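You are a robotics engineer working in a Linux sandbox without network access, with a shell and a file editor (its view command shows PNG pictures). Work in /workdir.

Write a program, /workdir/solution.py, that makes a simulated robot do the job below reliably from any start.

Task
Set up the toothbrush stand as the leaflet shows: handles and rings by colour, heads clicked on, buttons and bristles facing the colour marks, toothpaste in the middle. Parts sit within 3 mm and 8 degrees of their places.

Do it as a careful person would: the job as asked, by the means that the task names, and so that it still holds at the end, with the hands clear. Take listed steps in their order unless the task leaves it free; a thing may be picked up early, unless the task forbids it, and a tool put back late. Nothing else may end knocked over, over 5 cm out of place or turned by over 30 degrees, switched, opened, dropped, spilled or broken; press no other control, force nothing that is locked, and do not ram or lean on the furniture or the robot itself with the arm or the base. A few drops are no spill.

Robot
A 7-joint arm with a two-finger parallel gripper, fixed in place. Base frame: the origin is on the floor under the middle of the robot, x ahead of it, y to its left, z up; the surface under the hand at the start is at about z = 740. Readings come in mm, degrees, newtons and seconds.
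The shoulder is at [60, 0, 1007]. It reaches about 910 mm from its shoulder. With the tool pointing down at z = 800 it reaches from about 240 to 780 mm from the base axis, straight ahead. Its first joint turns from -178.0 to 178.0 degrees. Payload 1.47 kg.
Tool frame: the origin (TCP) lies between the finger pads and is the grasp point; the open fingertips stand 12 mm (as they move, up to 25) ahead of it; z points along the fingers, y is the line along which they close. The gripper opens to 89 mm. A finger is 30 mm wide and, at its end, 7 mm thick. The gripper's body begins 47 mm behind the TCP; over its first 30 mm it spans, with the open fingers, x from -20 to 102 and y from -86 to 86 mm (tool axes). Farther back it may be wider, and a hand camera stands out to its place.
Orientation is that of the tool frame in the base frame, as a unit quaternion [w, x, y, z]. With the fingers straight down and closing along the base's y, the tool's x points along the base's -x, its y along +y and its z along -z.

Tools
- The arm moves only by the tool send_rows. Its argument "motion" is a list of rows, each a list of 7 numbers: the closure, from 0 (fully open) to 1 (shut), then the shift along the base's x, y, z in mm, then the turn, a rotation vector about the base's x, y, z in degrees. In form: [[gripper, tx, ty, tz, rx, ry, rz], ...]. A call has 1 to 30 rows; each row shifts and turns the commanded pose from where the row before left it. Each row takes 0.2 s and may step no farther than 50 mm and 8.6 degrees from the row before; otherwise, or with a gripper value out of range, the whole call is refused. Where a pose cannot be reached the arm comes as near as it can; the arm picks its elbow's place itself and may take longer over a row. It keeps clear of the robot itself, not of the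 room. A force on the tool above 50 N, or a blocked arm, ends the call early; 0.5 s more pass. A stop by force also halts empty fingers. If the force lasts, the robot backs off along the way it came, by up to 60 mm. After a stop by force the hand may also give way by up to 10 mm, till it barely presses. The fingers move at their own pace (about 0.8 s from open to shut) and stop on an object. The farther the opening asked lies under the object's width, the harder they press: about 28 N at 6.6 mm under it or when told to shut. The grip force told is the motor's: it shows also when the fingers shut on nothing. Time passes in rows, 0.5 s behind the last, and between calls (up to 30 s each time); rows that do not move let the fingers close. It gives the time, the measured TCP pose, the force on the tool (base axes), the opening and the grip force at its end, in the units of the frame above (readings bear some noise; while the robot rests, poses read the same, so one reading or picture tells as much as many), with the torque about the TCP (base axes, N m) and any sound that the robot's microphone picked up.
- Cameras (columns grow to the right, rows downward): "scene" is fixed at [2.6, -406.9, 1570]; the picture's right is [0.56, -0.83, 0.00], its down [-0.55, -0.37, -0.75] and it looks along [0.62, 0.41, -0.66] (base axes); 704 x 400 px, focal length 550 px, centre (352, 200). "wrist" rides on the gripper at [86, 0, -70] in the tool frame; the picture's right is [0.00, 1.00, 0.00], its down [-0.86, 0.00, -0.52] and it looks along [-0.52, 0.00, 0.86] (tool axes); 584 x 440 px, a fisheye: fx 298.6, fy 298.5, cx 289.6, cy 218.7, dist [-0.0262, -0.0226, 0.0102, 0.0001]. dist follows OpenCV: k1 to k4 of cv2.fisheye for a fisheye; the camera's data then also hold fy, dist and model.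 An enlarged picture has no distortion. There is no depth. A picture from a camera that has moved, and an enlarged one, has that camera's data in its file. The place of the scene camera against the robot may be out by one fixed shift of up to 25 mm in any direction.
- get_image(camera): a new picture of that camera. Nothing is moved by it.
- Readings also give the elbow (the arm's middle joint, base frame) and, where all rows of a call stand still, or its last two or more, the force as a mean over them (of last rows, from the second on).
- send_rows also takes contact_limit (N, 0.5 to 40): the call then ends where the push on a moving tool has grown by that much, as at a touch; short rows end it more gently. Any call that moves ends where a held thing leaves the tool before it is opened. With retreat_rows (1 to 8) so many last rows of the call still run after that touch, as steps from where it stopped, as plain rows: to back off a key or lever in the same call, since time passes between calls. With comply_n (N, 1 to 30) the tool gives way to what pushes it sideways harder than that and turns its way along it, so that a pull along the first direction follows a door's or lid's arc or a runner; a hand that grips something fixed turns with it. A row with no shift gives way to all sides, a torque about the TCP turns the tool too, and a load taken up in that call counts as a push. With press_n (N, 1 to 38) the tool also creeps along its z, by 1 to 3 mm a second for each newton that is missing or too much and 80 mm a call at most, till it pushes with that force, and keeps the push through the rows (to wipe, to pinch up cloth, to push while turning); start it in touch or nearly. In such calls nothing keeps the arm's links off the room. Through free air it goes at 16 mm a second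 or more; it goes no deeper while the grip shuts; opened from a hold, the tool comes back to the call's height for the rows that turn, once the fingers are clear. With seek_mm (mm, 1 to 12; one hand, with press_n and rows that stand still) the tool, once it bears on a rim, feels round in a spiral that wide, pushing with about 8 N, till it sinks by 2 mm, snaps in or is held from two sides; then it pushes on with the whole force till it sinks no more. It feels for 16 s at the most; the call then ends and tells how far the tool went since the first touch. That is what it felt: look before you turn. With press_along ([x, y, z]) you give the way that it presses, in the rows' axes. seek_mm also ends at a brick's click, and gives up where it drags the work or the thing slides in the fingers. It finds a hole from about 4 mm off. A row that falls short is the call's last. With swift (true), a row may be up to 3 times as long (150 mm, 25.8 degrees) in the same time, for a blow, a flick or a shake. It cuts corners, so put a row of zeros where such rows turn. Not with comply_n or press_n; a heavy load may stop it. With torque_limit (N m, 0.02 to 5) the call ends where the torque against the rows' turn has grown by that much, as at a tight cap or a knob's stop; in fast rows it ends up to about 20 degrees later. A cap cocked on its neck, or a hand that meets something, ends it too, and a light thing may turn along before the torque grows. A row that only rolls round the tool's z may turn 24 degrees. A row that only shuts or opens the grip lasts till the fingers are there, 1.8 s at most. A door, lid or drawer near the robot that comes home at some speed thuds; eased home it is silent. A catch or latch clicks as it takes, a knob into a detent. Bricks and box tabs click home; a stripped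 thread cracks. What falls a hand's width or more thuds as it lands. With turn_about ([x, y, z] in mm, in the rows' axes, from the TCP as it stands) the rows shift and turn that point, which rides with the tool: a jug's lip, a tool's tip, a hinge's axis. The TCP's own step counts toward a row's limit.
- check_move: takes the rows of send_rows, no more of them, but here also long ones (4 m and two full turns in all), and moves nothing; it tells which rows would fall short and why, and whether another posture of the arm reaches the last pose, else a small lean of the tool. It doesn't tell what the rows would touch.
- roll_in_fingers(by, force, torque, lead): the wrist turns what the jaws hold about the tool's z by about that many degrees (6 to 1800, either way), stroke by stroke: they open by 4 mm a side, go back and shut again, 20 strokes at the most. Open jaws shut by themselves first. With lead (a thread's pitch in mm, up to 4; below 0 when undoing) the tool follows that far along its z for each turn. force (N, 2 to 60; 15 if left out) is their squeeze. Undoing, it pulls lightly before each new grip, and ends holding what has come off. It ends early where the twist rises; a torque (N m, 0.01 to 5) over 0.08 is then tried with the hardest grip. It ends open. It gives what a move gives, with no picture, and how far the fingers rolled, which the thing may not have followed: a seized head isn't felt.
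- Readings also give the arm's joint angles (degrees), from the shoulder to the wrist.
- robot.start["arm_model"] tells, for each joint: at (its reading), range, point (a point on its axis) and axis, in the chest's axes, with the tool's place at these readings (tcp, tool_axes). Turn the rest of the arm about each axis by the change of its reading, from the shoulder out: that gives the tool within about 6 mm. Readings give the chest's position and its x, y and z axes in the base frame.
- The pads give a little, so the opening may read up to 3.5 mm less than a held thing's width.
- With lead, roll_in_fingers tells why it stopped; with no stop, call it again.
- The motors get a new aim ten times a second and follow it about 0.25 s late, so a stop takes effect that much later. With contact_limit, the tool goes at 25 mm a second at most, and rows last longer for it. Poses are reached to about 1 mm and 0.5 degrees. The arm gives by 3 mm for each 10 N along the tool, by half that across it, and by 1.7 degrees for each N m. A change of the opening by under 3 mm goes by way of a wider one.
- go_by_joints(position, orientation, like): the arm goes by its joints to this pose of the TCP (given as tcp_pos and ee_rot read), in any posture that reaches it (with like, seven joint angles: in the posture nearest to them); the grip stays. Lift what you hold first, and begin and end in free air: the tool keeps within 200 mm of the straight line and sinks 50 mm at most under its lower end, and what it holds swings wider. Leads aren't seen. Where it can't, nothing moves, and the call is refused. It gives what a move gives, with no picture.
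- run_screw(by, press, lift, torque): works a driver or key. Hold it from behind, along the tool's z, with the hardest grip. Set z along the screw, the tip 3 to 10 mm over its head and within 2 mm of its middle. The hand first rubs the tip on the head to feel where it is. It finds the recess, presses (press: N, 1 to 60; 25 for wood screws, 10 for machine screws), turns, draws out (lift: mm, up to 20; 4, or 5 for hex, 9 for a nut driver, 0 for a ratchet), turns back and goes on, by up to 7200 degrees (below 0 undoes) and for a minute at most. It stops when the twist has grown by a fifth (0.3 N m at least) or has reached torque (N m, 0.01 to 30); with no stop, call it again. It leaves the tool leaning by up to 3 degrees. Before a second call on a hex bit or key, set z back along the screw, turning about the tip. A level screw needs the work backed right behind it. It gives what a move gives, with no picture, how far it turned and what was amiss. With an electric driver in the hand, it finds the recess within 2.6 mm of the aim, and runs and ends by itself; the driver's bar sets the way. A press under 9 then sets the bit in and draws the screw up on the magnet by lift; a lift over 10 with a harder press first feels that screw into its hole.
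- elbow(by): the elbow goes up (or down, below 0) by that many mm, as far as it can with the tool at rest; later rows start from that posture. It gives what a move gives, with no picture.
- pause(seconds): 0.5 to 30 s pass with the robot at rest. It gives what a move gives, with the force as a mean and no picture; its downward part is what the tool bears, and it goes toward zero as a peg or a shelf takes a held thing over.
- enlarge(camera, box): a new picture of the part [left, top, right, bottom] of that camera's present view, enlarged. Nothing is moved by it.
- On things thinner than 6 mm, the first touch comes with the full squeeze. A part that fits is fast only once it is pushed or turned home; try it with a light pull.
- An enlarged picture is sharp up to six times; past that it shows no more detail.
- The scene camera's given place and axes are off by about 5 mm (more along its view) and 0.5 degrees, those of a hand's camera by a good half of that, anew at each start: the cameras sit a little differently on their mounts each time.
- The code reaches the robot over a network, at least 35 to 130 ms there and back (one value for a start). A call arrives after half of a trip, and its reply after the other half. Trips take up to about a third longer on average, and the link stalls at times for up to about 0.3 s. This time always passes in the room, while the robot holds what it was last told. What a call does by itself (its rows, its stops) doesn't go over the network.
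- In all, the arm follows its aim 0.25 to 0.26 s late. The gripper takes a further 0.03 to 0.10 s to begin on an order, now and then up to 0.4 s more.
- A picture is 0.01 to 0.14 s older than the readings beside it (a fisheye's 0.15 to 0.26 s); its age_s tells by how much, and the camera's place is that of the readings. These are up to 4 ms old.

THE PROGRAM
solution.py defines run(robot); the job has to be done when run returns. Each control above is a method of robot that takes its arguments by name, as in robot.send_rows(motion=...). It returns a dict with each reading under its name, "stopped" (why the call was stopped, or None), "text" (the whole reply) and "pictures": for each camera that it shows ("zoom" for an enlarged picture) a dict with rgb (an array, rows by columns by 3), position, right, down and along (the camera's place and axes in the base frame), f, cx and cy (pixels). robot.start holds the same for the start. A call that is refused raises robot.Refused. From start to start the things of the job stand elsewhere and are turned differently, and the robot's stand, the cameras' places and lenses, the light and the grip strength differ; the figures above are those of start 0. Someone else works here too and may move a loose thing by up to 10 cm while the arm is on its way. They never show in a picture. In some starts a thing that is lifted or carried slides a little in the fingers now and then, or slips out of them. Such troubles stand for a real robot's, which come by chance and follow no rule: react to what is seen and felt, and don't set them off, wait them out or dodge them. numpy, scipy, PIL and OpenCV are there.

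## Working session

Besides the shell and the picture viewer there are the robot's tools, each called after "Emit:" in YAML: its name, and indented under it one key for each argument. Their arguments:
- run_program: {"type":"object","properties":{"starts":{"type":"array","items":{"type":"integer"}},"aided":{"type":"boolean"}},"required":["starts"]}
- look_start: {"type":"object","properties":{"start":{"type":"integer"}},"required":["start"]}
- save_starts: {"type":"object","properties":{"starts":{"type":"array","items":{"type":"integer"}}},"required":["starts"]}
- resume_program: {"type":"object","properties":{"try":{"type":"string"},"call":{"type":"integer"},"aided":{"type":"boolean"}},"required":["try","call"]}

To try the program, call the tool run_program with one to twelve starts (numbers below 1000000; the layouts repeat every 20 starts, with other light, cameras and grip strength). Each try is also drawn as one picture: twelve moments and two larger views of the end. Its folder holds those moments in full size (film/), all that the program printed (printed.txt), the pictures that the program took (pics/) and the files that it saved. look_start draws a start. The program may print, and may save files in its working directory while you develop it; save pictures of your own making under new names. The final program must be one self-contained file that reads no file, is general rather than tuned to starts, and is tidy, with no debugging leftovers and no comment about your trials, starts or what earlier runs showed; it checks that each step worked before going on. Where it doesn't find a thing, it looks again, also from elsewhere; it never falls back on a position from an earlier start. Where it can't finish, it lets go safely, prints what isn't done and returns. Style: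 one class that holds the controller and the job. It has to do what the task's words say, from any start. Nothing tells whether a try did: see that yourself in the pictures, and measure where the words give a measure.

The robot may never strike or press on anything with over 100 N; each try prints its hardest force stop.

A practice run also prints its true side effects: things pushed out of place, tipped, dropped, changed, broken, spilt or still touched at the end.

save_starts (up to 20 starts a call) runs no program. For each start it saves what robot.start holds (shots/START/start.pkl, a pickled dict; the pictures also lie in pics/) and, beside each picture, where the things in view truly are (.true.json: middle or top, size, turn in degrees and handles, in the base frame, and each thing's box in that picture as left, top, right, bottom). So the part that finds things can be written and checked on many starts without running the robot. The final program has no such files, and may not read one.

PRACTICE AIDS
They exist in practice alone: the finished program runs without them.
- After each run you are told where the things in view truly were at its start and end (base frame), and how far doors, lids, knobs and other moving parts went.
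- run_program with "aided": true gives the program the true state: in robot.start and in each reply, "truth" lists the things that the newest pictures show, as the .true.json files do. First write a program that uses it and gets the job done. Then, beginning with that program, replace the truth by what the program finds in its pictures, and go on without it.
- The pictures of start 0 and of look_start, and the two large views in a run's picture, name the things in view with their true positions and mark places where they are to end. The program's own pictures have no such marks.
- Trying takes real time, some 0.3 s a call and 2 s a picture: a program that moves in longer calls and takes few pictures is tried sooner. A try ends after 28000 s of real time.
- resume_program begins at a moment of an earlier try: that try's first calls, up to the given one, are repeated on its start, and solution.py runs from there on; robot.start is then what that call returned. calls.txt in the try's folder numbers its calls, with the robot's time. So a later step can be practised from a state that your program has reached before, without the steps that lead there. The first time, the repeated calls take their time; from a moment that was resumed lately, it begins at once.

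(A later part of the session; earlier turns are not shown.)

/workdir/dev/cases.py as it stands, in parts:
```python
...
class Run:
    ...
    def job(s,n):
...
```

```bash
cd /workdir; sed -n 1,330p src/d_job.py
```

```text
# --------------------------------------------------------------------------- the job

TABLE_HEIGHT = 740.0
SHOULDER_SPOT = np.array([60.0, 0.0, 0.0])
# Wide views of the table: azimuth, radius and height over the table of the tool, and its lean.
SURVEYS = (((32, 540, 320, 45), (0, 540, 320, 45), (-32, 540, 320, 45),
            (-36, 410, 320, 22), (0, 410, 320, 22), (36, 410, 320, 22)),
           ((48, 620, 270, 30), (16, 660, 270, 30), (-16, 660, 270, 30), (-48, 620, 270, 30),
            (-55, 420, 270, 15), (-18, 420, 270, 15), (18, 420, 270, 15), (55, 420, 270, 15)))
TELLTALE = dict(leaflet="paper", stand="mark", rack="blue", paste="green", head="white")
FIXED = 1e-4


class StandJob:
    """The controller and the job. A step that goes wrong raises RuntimeError and is tried anew."""

    def __init__(self, robot):
        self.robot, self.chain = robot, arm_chain(robot.start)
        self.random = np.random.default_rng(0)
        self.table, self.mount, self.neutral = TABLE_HEIGHT, np.zeros(6), None
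        self.leaflet, self.stand, self.rack = new_thing("leaflet"), new_thing("stand", ("mark",) * 4), new_thing("rack")
        self.handles = {colour: new_thing("handle", colour) for colour in COLOURS}
        self.rings = {colour: new_thing("ring", colour) for colour in COLOURS}
        self.heads, self.paste = [new_thing("head") for _ in PEGS], new_thing("paste")
        self.things = [self.leaflet, self.stand, *self.handles.values(), self.paste, self.rack,
                       *self.heads, *self.rings.values()]
        self.places, self.overview = [], []
        self.held, self.hold, self.opening = None, None, FULL_OPENING
        self.note(robot.start)
        self.aim = self.tool

    # ----------------------------------------------------------------------- moving

    def note(self, reply):
        self.reading = reply
        self.tool = pose(reply["tcp_pos"], Rotation.from_quat(np.roll(reply["ee_rot"], -1)).as_matrix())
        if self.held:
            self.held.pose = self.tool @ self.hold

    def follow(self, path, rests=0, **options):
        """Sends one pose a row, then some rows of rest. Returns whether a touch stopped the tool."""
        path = np.array([self.aim, *path] + [path[-1]] * rests)
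        rows = np.c_[np.full(len(path) - 1, 1 - self.opening / FULL_OPENING),
                     np.diff(path[:, :3, 3], axis=0), turn_between(path[:-1], path[1:])]
        for first in range(0, len(rows), 30):
            self.note(self.robot.send_rows(motion=rows[first:first + 30].tolist(), **options))
            stopped = self.reading["stopped"]
            if stopped:
                break
        short = length(self.tool[:3, 3] - path[-1, :3, 3]) > 7 or length(turn_between(self.tool, path[-1])) > 3
        self.aim = self.tool if stopped or short else path[-1]
        if self.held and (self.reading["opening"] < 4 or "left the tool" in (stopped or "")):
            self.check_hold()
        if short and not stopped:
            raise RuntimeError("the arm fell short of its aim")
        return bool(stopped)

    def check_hold(self):
        self.note(self.robot.pause(seconds=2))
        if self.reading["opening"] < 4:
            part, self.held = self.held, None
            part.lost, part.host = True, None
            raise RuntimeError(f"the {part.name} slipped out of the fingers")

    def slide(self, target, step=10.0, **options):
        return self.follow(straight(self.aim, target, step), **options)

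    def settle(self, target, tolerance=0.5):
        """Trims the aim till the measured pose is the target."""
        for _ in range(6):
            miss = target[:3, 3] - self.tool[:3, 3]
            if length(miss * [1, 1, 0.7]) < tolerance:
                break
            trim = between(self.tool, target, [0.5])[0] @ np.linalg.inv(self.tool)
            self.slide(trim @ self.aim, rests=1)
        self.aim = target

    def open_to(self, opening):
        if opening != self.opening:
            self.opening = opening
            self.follow([self.aim])

    def known(self, *but):
        return [thing for thing in self.things if not thing.lost and all(thing is not other for other in but)]

    def gaps_along(self, path, joints):
        things = self.known(self.held)
        gaps = np.minimum(hand_gaps(path, self.reading["opening"], things, self.table),
                          gaps_of(*arm_balls(self.chain, joints), things, self.table))
        if self.held:
            gaps = np.minimum(gaps, gaps_of(carried(path @ self.hold, self.held.shape.skin), 0, things, self.table))
        return gaps

    def route(self, target):
        """A low and clear way to a pose: straight up or back, across by the joints, and straight in."""
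        ends = np.array([self.aim, target])
        far = length(ends[1, :2, 3] - ends[0, :2, 3]) > 100
        lowest = max(*ends[:, 2, 3], self.table + 215 * (far and not self.held))
        rises, level = np.array([0, 30, 60, 100, 150, 210, 270]), np.array([1, 1, 0])
        behind, inward = -unit(ends[:, :3, 2] * level), unit((SHOULDER_SPOT - ends[:, :3, 3]) * level)
        asides = np.array([0 * inward, 50 * inward, 110 * behind, 130 * inward])
        corners = np.repeat(shifted(ends, asides)[None], len(rises), axis=0)
        corners[..., 2, 3] = lowest + rises[:, None, None]
        postures, reached = inverse(self.chain, np.concatenate([ends, corners.reshape(-1, 4, 4)]))
        tolls = np.where((reached & (postures[:, 5] > 8))[2:].reshape(corners.shape[:3]), 0.4 * length(asides), np.inf)
        prices = rises[:, None, None] + tolls[:, :, None, 0] + tolls[:, None, :, 1]
        vias, best = postures[2:].reshape(corners.shape[:3] + (7,)), (np.inf, None, None)
        for rise, out, back in zip(*np.unravel_index(np.argsort(prices, axis=None), prices.shape)):
            if prices[rise, out, back] >= best[0]:
                break
            first, second = vias[rise, out, 0], vias[rise, back, 1]
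            cruise = np.linspace(first, second, int(np.abs(second - first).max()) + 2)
            across = forward(self.chain, cruise)[0]
            up, down = straight(self.aim, across[0], 8), straight(across[-1], target, 8)
            path = np.concatenate([[self.aim], up, across[1:], down])
            gaps = self.gaps_along(path, np.concatenate([np.linspace(postures[0], first, len(up) + 1), cruise[1:],
                                                         np.linspace(second, postures[1], len(down))]))
            steps = np.r_[0, length(np.diff(path[:, :3, 3], axis=0)) + length(turn_between(path[:-1], path[1:]))]
            cost = prices[rise, out, back] + np.sum(steps * np.maximum(0, TRAVEL_GAP - gaps) ** 2) / 40
            if cost < best[0] and gaps.min() > min(LEAST_GAP, gaps[0] - 1, gaps[-1] - 1):
                best = cost, path, gaps
        if best[1] is None:
            raise RuntimeError("there is no clear way")
        return best[1:]

    def travel(self, target):
        """Turning makes the elbow sink, so it is put up again after each stretch."""
        path, gaps = self.route(target)
        turned_by = np.r_[0, np.cumsum(length(turn_between(path[:-1], path[1:])))]
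        cuts = np.searchsorted(turned_by, np.linspace(0, turned_by[-1], int(turned_by[-1] / 70) + 2)[1:-1])
        for first, end in zip([0, *cuts], [*(cuts + 1), len(path)]):
            if self.follow(paced(path[first:end], gaps[first:end]), rests=2 * (end == len(path))):
                raise RuntimeError("the arm was stopped on its way")
            if self.drift() > 18:
                self.note(self.robot.elbow(by=300))

    def drift(self):
        """How far the joints have wandered from the posture that the plans count on."""
        return np.abs(inverse(self.chain, self.aim[None])[0][0] - self.reading["joint angles"]).max()

    def take_posture(self, target):
        """Goes up into free air, and on by the joints into the elbow-up posture at a pose."""
        self.slide(shifted(self.aim, UP * max(0, self.table + 360 - self.aim[2, 3])), step=25)
        self.note(self.robot.go_by_joints(position=target[:3, 3].tolist(),
                                          orientation=np.roll(Rotation.from_matrix(target[:3, :3]).as_quat(), 1).tolist(),
                                          like=inverse(self.chain, target[None])[0][0].tolist()))
        self.aim = target
        self.follow([target], rests=1)

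    # ----------------------------------------------------------------------- looking

    def view_of(self, picture):
        if self.neutral is None:
            self.neutral = neutral_of(picture["rgb"])
        view = new_view(picture, self.neutral, self.tool, self.reading["opening"])
        aim_view(view, self.mount)
        return view

    def wide_view(self):
        return self.view_of(self.robot.get_image(camera="wrist")["pictures"]["wrist"])

    def close_view(self, points, margin=14.0):
        """An enlarged picture that takes in the points."""
        lens = self.robot.start["pictures"]["wrist"]
        camera = SimpleNamespace(picture=lens, origin=carried(self.tool, CAMERA_PLACE[None])[0],
                                 axes=CAMERA_AXES @ self.tool[:3, :3].T)
        pixels = project(camera, points)
        size = np.array(lens["rgb"].shape[1::-1])
        half = np.ptp(pixels, axis=0).max() / 2 + margin * lens["f"] / length(points - camera.origin).min()
        half = np.clip(half, 45, size[1] / 2)
        middle = np.clip((pixels.min(axis=0) + pixels.max(axis=0)) / 2, half, size - half)
        box = np.r_[middle - half, middle + half].tolist()
        return self.view_of(self.robot.enlarge(camera="wrist", box=box)["pictures"]["zoom"])

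    def viewpoint(self, thing, azimuth, slant, distance=290.0):
        """A clear, reachable pose above all loose things, from which the camera looks nearly as asked."""
        grid = np.array([(a, s, d) for a in np.arange(0, 360, 15) for s in (2, 14, 27, 40)
                         for d in distance * np.array([0.8, 1, 1.25])])
        sights, rotations = leaning(grid[:, 0], grid[:, 1])[:, :, 2], leaning(grid[:, 0], grid[:, 1] + 15)
        cameras = middle_of(thing) - sights * grid[:, 2:]
        tools = pose(cameras - rotations @ CAMERA_PLACE, rotations)
        joints, reached = inverse(self.chain, tools)
        cost = strain_of(joints, reached) + 6 * length(sights - leaning(azimuth, slant)[:, 2])
        cost += np.abs(grid[:, 2] - distance) / 90 + length(turn_between(tools, self.aim)) / 200
        good = np.flatnonzero(np.isfinite(cost))
        gaps = np.minimum(hand_gaps(tools[good], self.opening, self.known(), self.table + 150),
                          gaps_of(*arm_balls(self.chain, joints[good]), self.known(), self.table + 150))
        cost[good] += crowding_of(gaps, 40, 20)
        blockers = [other for other in self.known(thing) if other.kind != "ring" and other is not thing.host
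                    and other.host is not thing and thing is not self.stand]
        for share in (0.15, 0.5, 0.9):
            spot = carried(thing.pose, UP[None] * share * HEIGHT.get(thing.kind, 20))
            lines = spot + unit(cameras[good] - spot)[:, None] * np.arange(20, 220, 8)[:, None]
            cost[good] += 1.2 * (gaps_of(lines, 6, blockers, -np.inf) < 0)
        if not np.isfinite(cost.min()):
            raise RuntimeError(f"there is no view of the {thing.name}")
        return tools[np.argmin(cost)]

    def look_at(self, thing, aside=0.0):
        """Goes to where a thing shows well, its front most of all, and takes an enlarged picture."""
        azimuth, slant = bearing(middle_of(thing) - SHOULDER_SPOT), 14
        if thing.kind in ("handle", "head", "paste") and not lying(thing):
            slant = 40
            if thing.kind != "paste" and not thing.lost and thing.faced:
                azimuth = bearing(thing.pose[:3, 1])
        elif thing.host:
            slant = 40
        self.travel(self.viewpoint(thing, azimuth + aside, slant))
        points = carried(thing.pose, thing.shape.corners)
        if thing.host and thing.host.kind == "handle":
            points = np.r_[points, carried(thing.host.pose, circle(13.5, 85, 8))]
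        return self.close_view(points, margin=14 + 16 * thing.lost)

    def shift(self, thing, old_pose):
        """Takes along what sits on a thing whose pose has been revised."""
        for guest in self.known():
            if guest.host is thing and old_pose is not None:
                before, guest.pose = guest.pose, thing.pose @ np.linalg.inv(old_pose) @ guest.pose
                self.shift(guest, before)

    def leeway(self, thing):
        """How far a thing may be off as it rests: along and about the axes of a frame, through a pivot."""
        turning = 8 if thing.kind not in ("ring", "paste") else FIXED
        frame, pivot = np.eye(3), thing.pose[:3, 3]
        if thing is self.held:
            frame, pivot = axis_frame(thing, self.tool[:3, 1]), carried(self.tool, 12 * UP[None])[0]
            freedom = 2.5, 0.4, 2.5, 0.5, 3, turning / 4
        elif thing.kind in WIDTH and lying(thing):
            frame, pivot = axis_frame(thing, np.cross(UP, thing.pose[:3, 2])), middle_of(thing)
            freedom = 0.7, 4, 4, 8, 2.5, turning * 2
        elif thing.host is None:
            freedom = 4, 4, 0.1, FIXED, FIXED, turning
        elif thing.host is self.rack:
            freedom = 4, 4, 0.2, 0.5, 0.5, turning
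        elif thing.kind == "handle":
            freedom = 0.8, 0.8, 0.2, 1, 1, turning
        elif thing.kind == "paste":
            freedom = 0.8, 0.8, 3, 1, 1, turning
        else:
            freedom = 0.5, 0.5, 3, 0.5, 0.5, turning
        return np.array(freedom, float), frame, pivot

    def measure(self, thing, views, roam=0.0, respin=True):
        """Fits a thing to views, after a search round its pose if it may roam. Tells whether it is there."""
        before, others = thing.pose, self.known(thing)
        others = [other for other in others if other.host is not thing or thing.kind == "handle"]
        grounds = [open_ground(view, thing, draw(view, others)) for view in views]
        if roam:
            freedom, frame, _ = self.leeway(thing)
            jitter = np.r_[freedom[:5], 0 if thing.kind in WIDTH else 0.5] * roam
            thing.pose, _ = climb(thing.shape, thing.pose[None], views, grounds, np.r_[jitter, 0], self.random, frame)
        if roam and respin and thing.kind in ("handle", "head"):
            freedom, frame, pivot = self.leeway(thing)
            if thing.kind == "handle":
                fit(thing, views, others, np.r_[freedom[:5], FIXED], frame, pivot)
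            thing.faced = face_front(thing, views, grounds) > dict(handle=20, head=8)[thing.kind]
        freedom, frame, pivot = self.leeway(thing)
        freedom[5] = freedom[5] if respin else min(freedom[5], 1.0)
        share, _ = fit(thing, views, others, freedom, frame, pivot)
        score = agreement(thing.shape, thing.pose[None], views, grounds)[0][0]
        thing.quality = share, score
        if share < 0.25 or score < 0.2:
            thing.pose = before
            return False
        self.shift(thing, before)
        return True

    def search(self, thing, views, banned=()):
        """The best pose for a thing anywhere on the table, standing or lying, and its agreement."""
        others = self.known(thing)
        grounds = [open_ground(view, thing, draw(view, others), anywhere=True) for view in views]
        size = length(np.ptp(thing.shape.corners, axis=0)[:2])
        attitudes = [(pose(UP * self.table)[None].repeat(2000, axis=0), [5 + size / 25] * 2 + [0, 0, 0, 10, 0])]
        if thing.kind in WIDTH and thing.pose is not None:
            level = turn([90 - 1.5 * (thing.kind == "head"), 0, 0]) @ spin(self.random.uniform(0, 360, 3000))
            attitudes.append((pose(UP * (self.table + WIDTH[thing.kind] / 2), level), [6, 6, 0, 0, 0, 12, 30]))
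        best = None, -1.0
        for poses, jitter in attitudes:
            poses = seed_poses(thing.shape, TELLTALE.get(thing.kind, thing.colour), poses, views, grounds, self.random)
            middles = carried(poses, thing.shape.middle[None])
            radius = length(middles[:, 0, :2] - SHOULDER_SPOT[:2])
            kept = (radius > 230) & (radius < 1100) & (middles[:, 0, 0] > 150) & (np.abs(middles[:, 0, 1]) < 700)
            kept &= gaps_of(middles, 3, others, -np.inf) > 0
            for spot in banned:
                kept &= length(middles[:, 0] - spot) > 25
            if kept.any():
                found = climb(thing.shape, poses[kept], views, grounds, np.array(jitter), self.random)
                best = max(best, found, key=lambda each: each[1])
        return best

    def survey(self, stations):
        self.open_to(FULL_OPENING)
        self.overview = []
        for azimuth, radius, height, lean in stations:
            target = pose(spin(azimuth) @ [radius, 0, self.table + height] + SHOULDER_SPOT, leaning(azimuth, lean))
            if self.neutral is None:
                self.take_posture(target)
            else:
                self.travel(target)
            self.overview.append(self.wide_view())
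        return self.overview

    def guesses(self, thing):
        """Poses at which a lost thing is worth a close look, from ever wider searches."""
        banned = []
        for stations in (None, *SURVEYS):
            if stations:
                views = self.survey(stations)
            else:
                views = [self.wide_view()]
            for _ in range(3 if stations else 1):
                guess, score = self.search(thing, views, banned)
                if score < (0.15 if stations else 0.35):
                    break
                banned.append(carried(guess, thing.shape.middle[None])[0])
                yield guess

    def examine(self, thing, roam):
        """Looks at a thing from close by, from more sides if need be. Tells whether it is where it was thought."""
        views = []
        for aside in (0, 70, -70, 140):
            views.append(self.look_at(thing, aside))
            if thing.host and thing.host.kind == "handle":
                self.measure(thing.host, views, respin=False)
            if not self.measure(thing, views, roam, respin=True):
                return False
            thing.lost = False
            if thing.kind in WIDTH and lying(thing):
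                if aside:
                    break
```

```bash
cd /workdir; sed -n 331,640p src/d_job.py; cat dev/wrap.py dev/cases.py dev/common.py dev/build.sh
```

```text
            elif thing.faced or thing.kind not in ("handle", "head"):
                break
        return True

    def locate(self, thing):
        """Measures a thing where it should be; failing that, wherever it can be found."""
        if thing.pose is not None and thing.pose[2, 3] < self.table + 30 or thing.host:
            if self.examine(thing, roam=0 if thing.host and thing.faced else 1):
                return
        thing.lost, thing.host, thing.faced = True, None, False
        for guess in self.guesses(thing):
            before, thing.pose = thing.pose, guess
            self.shift(thing, before)
            if self.examine(thing, roam=1.5):
                return
            thing.lost = True
        raise RuntimeError(f"the {thing.name} is nowhere to be seen")

    def glance(self):
        """Checks in a wide picture that the things in sight have stayed put; returns those that have not."""
        view = self.wide_view()
        drawing, moved = draw(view, self.known()), []
        for thing in self.known(self.held):
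            if thing.kind != "ring" and thing.host is None and length(middle_of(thing) - view.origin) < 650:
                score, seen = agreement(thing.shape, thing.pose[None], [view], [open_ground(view, thing, drawing)])
                thing.glanced = score[0], seen[0]
                if seen[0] > 0.6 and score[0] < 0:
                    moved.append(thing)
        return moved

    # ----------------------------------------------------------------------- getting to know the table

    def explore(self):
        """Finds the things in wide views, and calibrates the camera's mount on the stand."""
        views = self.survey(SURVEYS[0])
        doubtful = []
        for thing in self.things:
            if thing.kind == "head":
                continue
            guess, score = self.search(thing, views)
            thing.scored = score
            if score > 0.15:
                thing.pose, thing.lost = guess, False
            if score < 0.5 and thing.kind != "ring":
                doubtful.append(thing)
        if self.stand.lost:
            self.locate(self.stand)
        self.calibrate()
        self.locate(self.rack)
        for head, x in zip(self.heads, PEGS):
            head.pose, head.host, head.lost = self.rack.pose @ pose([x, 0, RACK_TOP]), self.rack, False
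        for thing in doubtful:
            if thing.kind in WIDTH:
                self.locate(thing)

    def calibrate(self):
        """Reads the marks' colours, and fits the stand and the camera's mount to views from several sides."""
        stand, views = self.stand, []
        outward = bearing(stand.pose[:3, 3] - SHOULDER_SPOT)
        marks = np.concatenate([part.corners for part in stand.shape.pieces if part.weight > 1])
        for aside, slant, distance in ((0, 10, 300), (-80, 40, 300), (-60, 2, 240), (0, 40, 380), (60, 2, 240), (80, 40, 300)):
            self.travel(self.viewpoint(stand, outward + aside, slant, distance))
            views.append(self.close_view(carried(stand.pose, marks), margin=22))
        spots = marks.reshape(len(SOCKETS), -1, 3).mean(axis=1)
        likes = 0
        for view in views:
            pixels = np.round(project(view, carried(stand.pose, spots))).astype(int)
            columns, rows = np.clip(pixels, 0, np.array(view.tones.shape[1::-1]) - 1).T
            likes = likes + np.array([cv2.blur(colour_map(view, colour), (15, 15))[rows, columns] for colour in COLOURS]).T
        stand.colour = tuple(COLOURS[index] for index in linear_sum_assignment(-likes)[1])
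        stand.shape = shape_of("stand", stand.colour)
        for search in (10, 3):
            share, _ = fit(stand, views, self.known(stand), [10, 10, 5, FIXED, FIXED, 3], search=search, mount=self.mount)
        stand.quality = share, 0
        if share < 0.3:
            raise RuntimeError("the stand's marks don't fit")
        for thing in self.known(stand):
            thing.pose = shifted(thing.pose, UP * (stand.pose[2, 3] - self.table))
        self.table = stand.pose[2, 3]
        for view in self.overview:
            aim_view(view, self.mount)

    # ----------------------------------------------------------------------- planning

    def effort(self, tools, part, gap, host, depth):
        """The cost of gripping or releasing a part at each of the tool poses, with the ways there and back."""
        _, first, back = np.unique(np.round(tools.reshape(-1, 16), 2) + 0.0, axis=0, return_index=True, return_inverse=True)
        work = tools.reshape(-1, 4, 4)[first]
        stops = [work, drawn_back(work, APPROACH[part.kind]), shifted(work, UP * (depth + LIFT_GAP))]
        joints, reached = inverse(self.chain, np.concatenate(stops))
        cost = strain_of(joints, reached).reshape(len(stops), -1).max(axis=0)
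        good = np.flatnonzero(np.isfinite(cost))
        things = self.known(part)
        hosts = [thing for thing in things if host and host.kind == "handle" and (thing is host or thing.host is host)]
        gaps = gaps_of(*arm_balls(self.chain, joints[good]), things, self.table) - 6
        for distance in (0, 15, 35, 60):
            gaps = np.minimum(gaps, hand_gaps(drawn_back(work[good], distance), WIDTH[part.kind] + gap,
                                              things, self.table, hosts))
        cost[good] += crowding_of(gaps)
        return cost[back].reshape(tools.shape[:-2])

    def plan(self, part, goals, costs, host):
        """The cheapest grasp and goal with which a part can be both taken and set down, or None."""
        grasps, grasp_costs = grasps_of(part)
        grasp_costs = grasp_costs + self.effort(part.pose @ grasps, part, PICK_GAP, part.host, self.depth_in(part, part.host))
        usable = np.isfinite(grasp_costs)
        if not usable.any():
            return None
        grasps, tools = grasps[usable], goals[:, None] @ grasps[usable]
        totals = grasp_costs[usable] + np.reshape(costs, (-1, 1))
        totals = totals + self.effort(tools, part, RELEASE_GAP, host, self.depth_in(part, host))
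        totals += np.abs(wrapped(bearing(tools[..., :3, 1]) - bearing((part.pose @ grasps)[:, :3, 1]))) / 300
        goal, grasp = np.unravel_index(np.argmin(totals), totals.shape)
        if np.isfinite(totals[goal, grasp]):
            return SimpleNamespace(grasp=grasps[grasp], goal=goals[goal], host=host, cost=totals[goal, grasp])
        return None

    @staticmethod
    def depth_in(part, host):
        return DEPTH[part.kind] if host else 0.0

    def free_spots(self, part):
        """The roomiest spots of bare table within easy reach."""
        spots = np.array([spin(azimuth) @ [radius, 0, self.table] + SHOULDER_SPOT
                          for azimuth in range(-45, 46, 5) for radius in (400, 440, 480, 520)])
        cost = 3 * np.maximum(0, 60 - gaps_of(spots[:, None] + UP * 10, 60, self.known(part), -np.inf))
        cost += 0.2 * length(spots - part.pose[:3, 3]) + 0.3 * np.abs(length(spots[:, :2] - SHOULDER_SPOT[:2]) - 480)
        bare = np.zeros(len(spots))
        for view in self.overview:
            wood = cv2.blur(colour_map(view, "wood"), (41, 41))
            columns, rows = np.clip(project(view, spots), 0, np.array(wood.shape[::-1]) - 1).astype(int).T
            bare = np.maximum(bare, wood[rows, columns])
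        return spots[np.argsort(cost + 600 * np.maximum(0, 0.8 - bare))[:3]]

    def plan_for(self, part, place):
        """Straight to its place if that can be done; else onto the table, turned so that it then can."""
        goal, turns = self.goal_of(place), np.arange(0, 360, 10.0)
        if part.kind in ("ring", "paste"):
            plan = self.plan(part, goal @ pose(rotation=spin(turns)), 0 * turns, place.host)
        else:
            plan = None if lying(part) else self.plan(part, goal[None], 0, place.host)
        if plan:
            return plan
        spots, goal_side = self.free_spots(part), goal[:3, 3] - SHOULDER_SPOT
        wanted = bearing(goal[:3, 0]) - bearing(goal_side) + bearing(spots - SHOULDER_SPOT)
        goals = pose(spots[:, None], spin((wanted[:, None] + turns).ravel()).reshape(len(spots), -1, 3, 3))
        costs = np.add.outer(0.2 * np.arange(len(spots)), (wrapped(turns) / 70) ** 2 * (not lying(part)))
        plan = self.plan(part, goals.reshape(-1, 4, 4), costs, None)
        if not plan:
            raise RuntimeError(f"the {part.name} can't be gripped where it is")
        return plan

    # ----------------------------------------------------------------------- handling

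    def grip(self, part, grasp):
        """Comes along the fingers after a last look, and closes them on a part."""
        width, planned = WIDTH[part.kind], part.pose
        self.open_to(width + PICK_GAP)
        self.travel(drawn_back(planned @ grasp, APPROACH[part.kind]))
        view = self.close_view(carried(planned, part.shape.corners))
        if not self.measure(part, [view], respin=False) or length(part.pose[:3, 3] - planned[:3, 3]) > 5:
            raise RuntimeError(f"the {part.name} is no longer where it was")
        target = part.pose @ grasp
        self.slide(drawn_back(target, APPROACH[part.kind] - 5))
        if self.slide(target, step=5, contact_limit=5) and length(self.tool[:3, 3] - target[:3, 3]) > 3:
            raise RuntimeError(f"the fingers met something on their way to the {part.name}")
        self.settle(target, 0.7)
        self.open_to(0.0)
        if not width - 9 < self.reading["opening"] < width + 2:
            raise RuntimeError(f"the fingers missed the {part.name}")
        self.held, self.hold = part, np.linalg.inv(grasp)

    def lift(self, part):
        rise, part.host = self.depth_in(part, part.host) + LIFT_GAP, None
        self.slide(shifted(self.aim, UP * rise), step=6)

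    def sight_in_hand(self, part, goal, host):
        """Measures the held part, and a handle below it; returns the tool pose that brings it to its goal."""
        view = self.close_view(np.r_[carried(part.pose, part.shape.corners), carried(goal, circle(14, -15, 8))], margin=8)
        if self.measure(part, [view]) or self.measure(part, [view], roam=2, respin=False):
            self.hold = np.linalg.inv(self.tool) @ part.pose
        if host and host.kind == "handle":
            seat = np.linalg.inv(host.pose) @ goal
            if not self.measure(host, [view], respin=False):
                raise RuntimeError(f"the {host.name} isn't where it was")
            goal = pose((host.pose @ seat)[:3, 3], goal[:3, :3])
        return goal @ np.linalg.inv(self.hold)

    def set_down(self, part, goal, host):
        """Lowers the held part onto its host or the table by feel; tries beside the spot where it is blocked."""
        depth, entered = self.depth_in(part, host), ENTERED[part.kind] if host else 8
        self.travel(shifted(goal @ np.linalg.inv(self.hold), UP * (depth + LIFT_GAP)))
        nudge = np.zeros(3)
        for attempt in range(7):
            target = shifted(self.sight_in_hand(part, goal, host), nudge)
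            above = shifted(target, UP * (depth + 4))
            self.slide(above, step=5, rests=1, contact_limit=8)
            self.settle(above)
            self.slide(shifted(target, -6 * UP), step=2, contact_limit=4)
            if self.tool[2, 3] - target[2, 3] < entered:
                break
            nudge = spin(140.0 * attempt) @ [1.2 + 0.25 * attempt, 0, 0]
            self.slide(shifted(target, UP * (depth + LIFT_GAP)), step=5, rests=2)
        else:
            raise RuntimeError(f"the {part.name} won't go in")
        if part.kind == "head" and host:
            self.click(target, 16)
        part.host = host

    def click(self, target, force):
        """Presses a head home on its shaft."""
        for limit in (force, force + 8):
            self.slide(shifted(self.aim, UP * (target[2, 3] - 12 - self.aim[2, 3])), step=1, contact_limit=limit)
            if self.tool[2, 3] - target[2, 3] < 1.5:
                break

    def let_go(self, part):
        self.held = None
        self.open_to(WIDTH[part.kind] + RELEASE_GAP)
        self.slide(drawn_back(self.aim, APPROACH[part.kind]), step=8)

    # ----------------------------------------------------------------------- the steps

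    def lay_out(self):
        """The places of the parts, step by step as in the leaflet, the farthest of each step first."""
        sockets = sorted(zip(SOCKETS, self.stand.colour),
                         key=lambda each: -length((self.stand.pose @ [each[0], 0, 0, 1])[:2] - SHOULDER_SPOT[:2]))
        for kind, parts, height in (("handle", self.handles, SOCKET_FLOOR), ("ring", self.rings, SHOULDER),
                                    ("head", {}, NECK_TOP)):
            for x, colour in sockets:
                host, seat = (self.stand, [x, 0, height]) if kind == "handle" else (self.handles[colour], [0, 0, height])
                self.places.append(SimpleNamespace(kind=kind, colour=colour, part=parts.get(colour), host=host,
                                                   seat=seat, done=False))
        self.places.append(SimpleNamespace(kind="paste", colour="middle", part=self.paste, host=self.stand,
                                           seat=[0, 0, SOCKET_FLOOR], done=False))

    def goal_of(self, place):
        """On the host's seat and along its axis, with the front toward the marks."""
        frame = axis_frame(place.host, self.stand.pose[:3, 1])
        return pose((place.host.pose @ pose(place.seat))[:3, 3], frame)

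    def misfit(self, place):
        """How far a place's part is off: sideways, in height, in tilt and in spin."""
        offset = np.linalg.inv(self.goal_of(place)) @ place.part.pose
        turning = abs(bearing(offset[:3, 0])) * (place.kind in ("handle", "head"))
        return np.array([length(offset[:2, 3]), abs(offset[2, 3]), tilt_of(offset), turning])

    def fill(self, place):
        """Works on a place till its part is seen to sit right."""
        if place.part is None:
            free = [head for head in self.heads if all(head is not other.part for other in self.places)]
            place.part = min(free, key=lambda head: length(head.pose[:2, 3]))
        part = place.part
        for _ in range(5):
            self.locate(part)
            place.done = bool(np.all(self.misfit(place) < TOLERANCES))
            if place.done:
                return
            for thing in self.glance():
                self.locate(thing)
            plan = self.plan_for(part, place)
            self.grip(part, plan.grasp)
            if part.kind == "head" and part.host is place.host:
                self.click(self.goal_of(place) @ plan.grasp, 22)
            else:
                self.lift(part)
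                self.set_down(part, plan.goal, plan.host)
            self.let_go(part)
        raise RuntimeError(f"the {part.name} still doesn't sit right")

    def recover(self):
        """After a setback: sets down what is held, and draws the hand back."""
        part = self.held
        if part:
            spots = self.free_spots(part)
            goal = pose(spots[0], axis_frame(SimpleNamespace(pose=np.eye(4)), part.pose[:3, 1]))
            self.set_down(part, goal, None)
            self.let_go(part)
        else:
            self.open_to(max(self.opening, self.reading["opening"] + RELEASE_GAP if self.opening == 0 else 0))
            self.slide(drawn_back(self.aim, 40))

    def work(self):
        self.explore()
        self.lay_out()
        for kind in ("handle", "ring", "head", "paste"):
            for _ in range(4):
                for number, place in enumerate(self.places):
                    earlier = [other for other in self.places[:number] if other.colour == place.colour]
                    if place.kind == kind and not place.done and all(other.done for other in earlier):
                        try:
                            self.fill(place)
                        except RuntimeError as setback:
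                            print(f"Setback: {setback}.")
                            self.recover()
        self.travel(self.viewpoint(self.stand, bearing(self.stand.pose[:3, 3]), 30, 420))
        undone = [f"{place.colour} {place.kind}" for place in self.places if not place.done]
        print("Not done: " + ", ".join(undone) + "." if undone else "The stand is set up.")


def run(robot):
    StandJob(robot).work()


# ---- practice wrapper (not part of the final program)
import pickle, time, builtins, traceback
_f = open('log.txt', 'w'); _t0 = time.time(); _cases = []
np.set_printoptions(precision=1, suppress=True, linewidth=200)
def LOG(*a): builtins.print(*a, file=_f, flush=True)
def print(*a): builtins.print(*a); LOG('PRINT', *a)
class Proxy:
    def __init__(s, r): s._r = r; s.start = r.start; s.Refused = r.Refused; s.n = 0; s.truth = []; s.clock = 0; s.pics = 0
    def __getattr__(s, name):
        def call(**k):
            r = getattr(s._r, name)(**k); s.n += 1; s.clock = r.get('clock', s.clock)
            for cam, p in r['pictures'].items(): p['id'] = 'P%d' % s.pics; p['truth'] = r.get('truth'); s.pics += 1
            if 'tcp_pos' in r and not r['pictures']:
                snd = [l for l in r['text'].split('\n') if 'sound' in l or 'hear' in l]
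                LOG('   .%d %s%s t%.0f' % (s.n, name, len(k.get('motion', [])), s.clock), k.get('contact_limit', ''), r['tcp_pos'], 'F', r['force'], 'op', r['opening'], 'q', np.round(r['joint angles']).astype(int), r['stopped'] or '', *snd)
            return r
        return call
def _state(j, t):
    return dict(kind=t.kind, colour=t.colour, pose=t.pose, lost=t.lost, faced=t.faced, host=[i for i, o in enumerate(j.things) if o is t.host])
def _vs_truth(t, truth):
    key = dict(stand='toothbrush stand', rack='brush head rack', paste='toothpaste dispenser', head='brush head', leaflet='leaflet', handle='%s toothbrush handle' % (t.colour,), ring='%s ring' % (t.colour,))[t.kind]
    T = [x for x in truth or [] if x['name'] == key]
    if not T or t.pose is None: return '?'
    m = middle_of(t); x = min(T, key=lambda x: length(m - x['centre']))
    return 'err %s yaw %.0f tilt %.0f/%s' % (m - x['centre'], wrapped(bearing(t.pose[:3, 0]) - x['yaw']) if t.kind not in ('ring', 'paste') else 0, tilt_of(t.pose), x['tilt'])
class Logged(StandJob):
    def snap(s, what, thing, views, **k):
        return dict(what=what, thing=[i for i, o in enumerate(s.things) if o is thing][0], things=[_state(s, t) for t in s.things], held=s.held is thing, tool=s.tool, table=s.table, mount=s.mount.copy(), neutral=s.neutral, args=k,
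                    views=[dict({a: b for a, b in v.picture.items() if a != 'rgb'}, tool=v.tool, opening=v.opening) for v in views])
    def measure(s, thing, views, *a, **k):
        c = s.snap('measure', thing, views, a=a, k=k); before = thing.pose
        ok = StandJob.measure(s, thing, views, *a, **k); c['ok'] = ok; c['result'] = thing.pose; _cases.append(c)
        LOG('M%d' % (len(_cases) - 1), thing.name, 'held' if thing is s.held else 'on ' + thing.host.kind if thing.host else '', views[-1].picture['id'], 'ok' if ok else 'FAIL', 'q %.2f %.2f' % thing.quality, 'moved', thing.pose[:3, 3] - before[:3, 3], turn_between(before, thing.pose), 'faced' * int(thing.faced), _vs_truth(thing, views[-1].picture['truth']))
        return ok
    def search(s, thing, views, *a, **k):
        c = s.snap('search', thing, views, a=a, k=k); r = StandJob.search(s, thing, views, *a, **k); c['result'] = r; _cases.append(c)
        LOG('S%d' % (len(_cases) - 1), thing.name, '%.2f' % r[1], r[0] is not None and r[0][:3, 3], _vs_truth(SimpleNamespace(**dict(vars(thing), pose=r[0])), [t for v in views for t in v.picture['truth'] or []]))
        return r
    def calibrate(s):
        StandJob.calibrate(s); LOG('CAL', s.mount.round(2).tolist(), 'table %.2f' % s.table, s.stand.colour, s.stand.quality, s.stand.pose[:3, 3], '%.1f' % bearing(s.stand.pose[:3, 0]))
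    def close_view(s, *a, **k):
        v = StandJob.close_view(s, *a, **k); _cases.append(s.snap('view', s.stand, [v])); return v
    def glance(s):
        for t in s.things: t.glanced = None
        r = StandJob.glance(s); LOG('G', s.robot.n, [t.name for t in r], *['%s %.2f/%.1f' % (t.name, *t.glanced) for t in s.things if t.glanced and t.glanced[1] > .3]); return r
    def plan_for(s, part, place):
        p = StandJob.plan_for(s, part, place); LOG('PLAN', part.name, 'to', p.host.name if p.host else 'table', 'lean %.0f cost %.1f' % (180 - tilt_of(p.grasp), p.cost), p.goal[:3, 3]); return p
    def misfit(s, place):
        m = StandJob.misfit(s, place); LOG('FIT', place.colour, place.kind, m); return m
def run(robot):
    r = Proxy(robot)
    try: Logged(r).work()
    except Exception: LOG(traceback.format_exc()); builtins.print('CRASHED, see log')
    finally:
        pickle.dump(_cases, open('cases.pkl', 'wb')); LOG('END real %.0f cpu %.0f calls %d pics %d clock %.0f' % (time.time() - _t0, time.process_time(), r.n, r.pics, r.clock))
exec(open('/workdir/dev/common.py').read())
_w=open('/workdir/dev/wrap.py').read(); exec(_w[_w.index('def _vs_truth'):_w.index('class Logged')])
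class Run:
    def __init__(s,d):
        s.d=glob.glob('/workdir/runs/'+d+'*')[0]; s.C=pickle.load(open(s.d+'/cases.pkl','rb'))
        s.files=[f for f in sorted(glob.glob(s.d+'/pics/*.png'),key=lambda f:int(os.path.basename(f).split('_')[0])) if not os.path.basename(f).startswith('000')]
        ids=sorted({v['id'] for c in s.C for v in c['views']})
        s.old={i:k for k,i in enumerate(ids)} if not ids[0].startswith('P') else None
    def rgb(s,i): return cv2.imread(s.files[s.old[i] if s.old else int(i[1:])])[...,::-1].copy()
    def job(s,n):
        c=s.C[n]; j=StandJob(SimpleNamespace(start=pickle.load(open('/workdir/shots/0/start.pkl','rb'))))
        for t,st in zip(j.things,c['things']):
            t.colour=st['colour']; t.shape=shape_of(t.kind,t.colour); t.pose=st['pose']; t.lost=st['lost']; t.faced=st['faced']; t.host=j.things[st['host'][0]] if st['host'] else None
        j.table,j.mount,j.neutral,j.tool=c['table'],c['mount'].copy(),c['neutral'],c['tool']; th=j.things[c['thing']]
        if c['held']: j.held=th
        V=[]
        for v in c['views']:
            w=new_view(dict(v,rgb=s.rgb(v['id'])),j.neutral,v['tool'],v['opening']); aim_view(w,j.mount); V.append(w)
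        return j,th,V,c
import pickle,glob,time,sys,os
sys.path.insert(0,'/workdir/dev')
for _f in sorted(glob.glob('/workdir/src/[a-d]_*.py')): exec(compile(open(_f).read(),_f,'exec'))
from mont import mont
np.set_printoptions(precision=2,suppress=True,linewidth=170)
def qR(q): return Rotation.from_quat([q[1],q[2],q[3],q[0]]).as_matrix()
def oldview(p,neutral,mount=np.zeros(6)):
    v=new_view(p,neutral,pose(p['tcp'],qR(p['rot'])),p['opening']); aim_view(v,mount); return v
def overlay(v,things,others=()):
    im=v.picture['rgb'][...,::-1].copy()
    for t in things:
        pts,n,c=outline(v,t,[o for o in others if o is not t])
        for u in project(v,pts): cv2.circle(im,tuple(np.round(u*16).astype(int)),14,(0,255,255) if t.kind!='stand' else (255,255,0),-1,cv2.LINE_AA,4)
    return im
def wire(v,things):
    im=v.picture['rgb'][...,::-1].copy(); num,dr=draw(v,things)
    own=np.array([id(o)%9973+1 for o,*_ in dr]+[0])[num].astype(np.float32)
    im[cv2.morphologyEx(own,cv2.MORPH_GRADIENT,np.ones((2,2)))>0]=(0,255,255); return im
cd /workdir; cat src/[a-d]_*.py > solution.py; [ "$1" = final ] || cat dev/wrap.py >> solution.py; python -m py_compile solution.py; rm -rf __pycache__
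```

```bash
cd /workdir; ls runs | tail -8; cat runs/011_start0/log.txt | grep -v '^   \.' | head -40; cat dev/mont.py; ls runs/011_start0/pics | head -40
```

```text
009_start25
009_start26
009_start27
009_start28
009_start29
010_start0
011_start0
011_start25
S0 leaflet 0.86 [ 575.2 -487.1  740. ] err [-358.2 -230.9   -1.1] yaw 90 tilt 0/0
S1 stand 0.67 [663.3 188.5 740. ] err [-2.7  1.5  0. ] yaw 1 tilt 0/0
S2 red handle 0.87 [732.8 455.7 740. ] err [-6.7 -2.2 -0.3] yaw -31 tilt 0/0
S3 teal handle 0.74 [569.9 410.1 740. ] err [-5.5 -1.7 -0.3] yaw -23 tilt 0/0
S4 purple handle 0.79 [601.2 490.7 740. ] err [-5.3 -4.5 -0.3] yaw 76 tilt 0/0
S5 orange handle 0.75 [632.3 366.8 740. ] err [-5.8 -2.6 -0.3] yaw 69 tilt 0/0
S6 paste 0.77 [ 598.1 -241.   740. ] err [-3.9  1.   0. ] yaw 0 tilt 0/0
S7 rack 0.64 [730.5 -56.7 740. ] err [-3.5  1.3 -6. ] yaw 1 tilt 0/0
S8 red ring 0.69 [ 535.4 -132.6  740. ] err [-2.6  0.4  0.5] yaw 0 tilt 0/0
S9 teal ring 0.60 [560.8  38.3 740. ] err [-4.2  0.3  0.5] yaw 0 tilt 0/0
S10 purple ring 0.67 [602.8 -98.2 740. ] err [-3.2 -0.2  0.5] yaw 0 tilt 0/0
S11 orange ring 0.13 [455.7  88.2 740. ] err [0.7 0.2 0.5] yaw 0 tilt 0/0
CAL [-1.26, -1.98, -1.08, -0.22, 0.01, 0.19] table 744.68 ('red', 'teal', 'purple', 'orange') (np.float64(0.7425903680610215), 0) [665.2 188.  744.7] -28.0
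M19 rack  034_zoom ok q 0.47 0.55 moved [ 2.7 -1.5 -0. ] [ 0.  -0.  -0.3]  err [-0.8 -0.3 -1.3] yaw 1 tilt 0/0
Traceback (most recent call last):
  File "solution.py", line 1460, in run
    try: Logged(r).work()
         ~~~~~~~~~~~~~~^^
  File "solution.py", line 1396, in work
    self.fill(place)
    ~~~~~~~~~^^^^^^^
  File "solution.py", line 1359, in fill
    self.locate(part)
    ~~~~~~~~~~~^^^^^^
  File "solution.py", line 1112, in locate
    if self.examine(thing, roam=0 if thing.host and thing.faced else 1):
       ~~~~~~~~~~~~^^^^^^^^^^^^^^^^^^^^^^^^^^^^^^^^^^^^^^^^^^^^^^^^^^^^
  File "solution.py", line 1099, in examine
    if not self.measure(thing, views, roam, respin=True):
           ~~~~~~~~~~~~^^^^^^^^^^^^^^^^^^^^^^^^^^^^^^^^^
  File "solution.py", line 1441, in measure
    LOG('M%d' % (len(_cases) - 1), thing.name, 'held' if thing is s.held else 'on ' + thing.host.kind if thing.host else '', views[-1].picture['id'], 'ok' if ok else 'FAIL', 'q %.2f %.2f' % thing.quality, 'moved', thing.pose[:3, 3] - before[:3, 3], turn_between(before, thing.pose), 'faced' * thing.faced, _vs_truth(thing, views[-1].picture['truth']))
                                                                                                                                                                                                                                                                                           ~~~~~~~~^~~~~~~~~~~~~
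TypeError: can't multiply sequence by non-int of type 'numpy.bool'

END real 90 cpu 40 calls 37 pics 14 clock 96
import sys, cv2, numpy as np
def mont(files, out, cols, scale=1.0):
    ims=[cv2.imread(f) if isinstance(f,str) else f for f in files]
    if scale!=1: ims=[cv2.resize(i,None,fx=scale,fy=scale,interpolation=cv2.INTER_AREA if scale<1 else cv2.INTER_CUBIC) for i in ims]
    h=max(i.shape[0] for i in ims); w=max(i.shape[1] for i in ims)
    rows=(len(ims)+cols-1)//cols
    M=np.zeros((rows*h,cols*w,3),np.uint8)
    for k,i in enumerate(ims):
        M[k//cols*h:k//cols*h+i.shape[0],k%cols*w:k%cols*w+i.shape[1]]=i
    cv2.imwrite(out,M)
if __name__=='__main__':
    mont(sys.argv[4:],sys.argv[1],int(sys.argv[2]),float(sys.argv[3]))
000_scene.json
000_scene.png
000_wrist.json
000_wrist.png
005_wrist.json
005_wrist.png
007_wrist.json
007_wrist.png
011_wrist.json
011_wrist.png
014_wrist.json
014_wrist.png
017_wrist.json
017_wrist.png
020_wrist.json
020_wrist.png
023_zoom.json
023_zoom.png
027_zoom.json
027_zoom.png
029_zoom.json
029_zoom.png
032_zoom.json
032_zoom.png
034_zoom.json
034_zoom.png
038_zoom.json
038_zoom.png
042_zoom.json
042_zoom.png
046_zoom.json
046_zoom.png
```

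```bash
cd /workdir; cat > /tmp/v.py <<'E'
exec(open('/workdir/dev/cases.py').read())
ims=[]
for d in ('011_start0','011_start25'):
    R=Run(d); j,t,V,c=R.job(0)
    ims+=[v.picture['rgb'][...,::-1] for v in V]
rows=[np.hstack(ims[i:i+3]) for i in range(0,12,3)]
cv2.imwrite('/workdir/view/a.png',cv2.resize(np.vstack(rows),None,fx=.75,fy=.75,interpolation=cv2.INTER_AREA))
E
python /tmp/v.py
```

```text
(no output)
```

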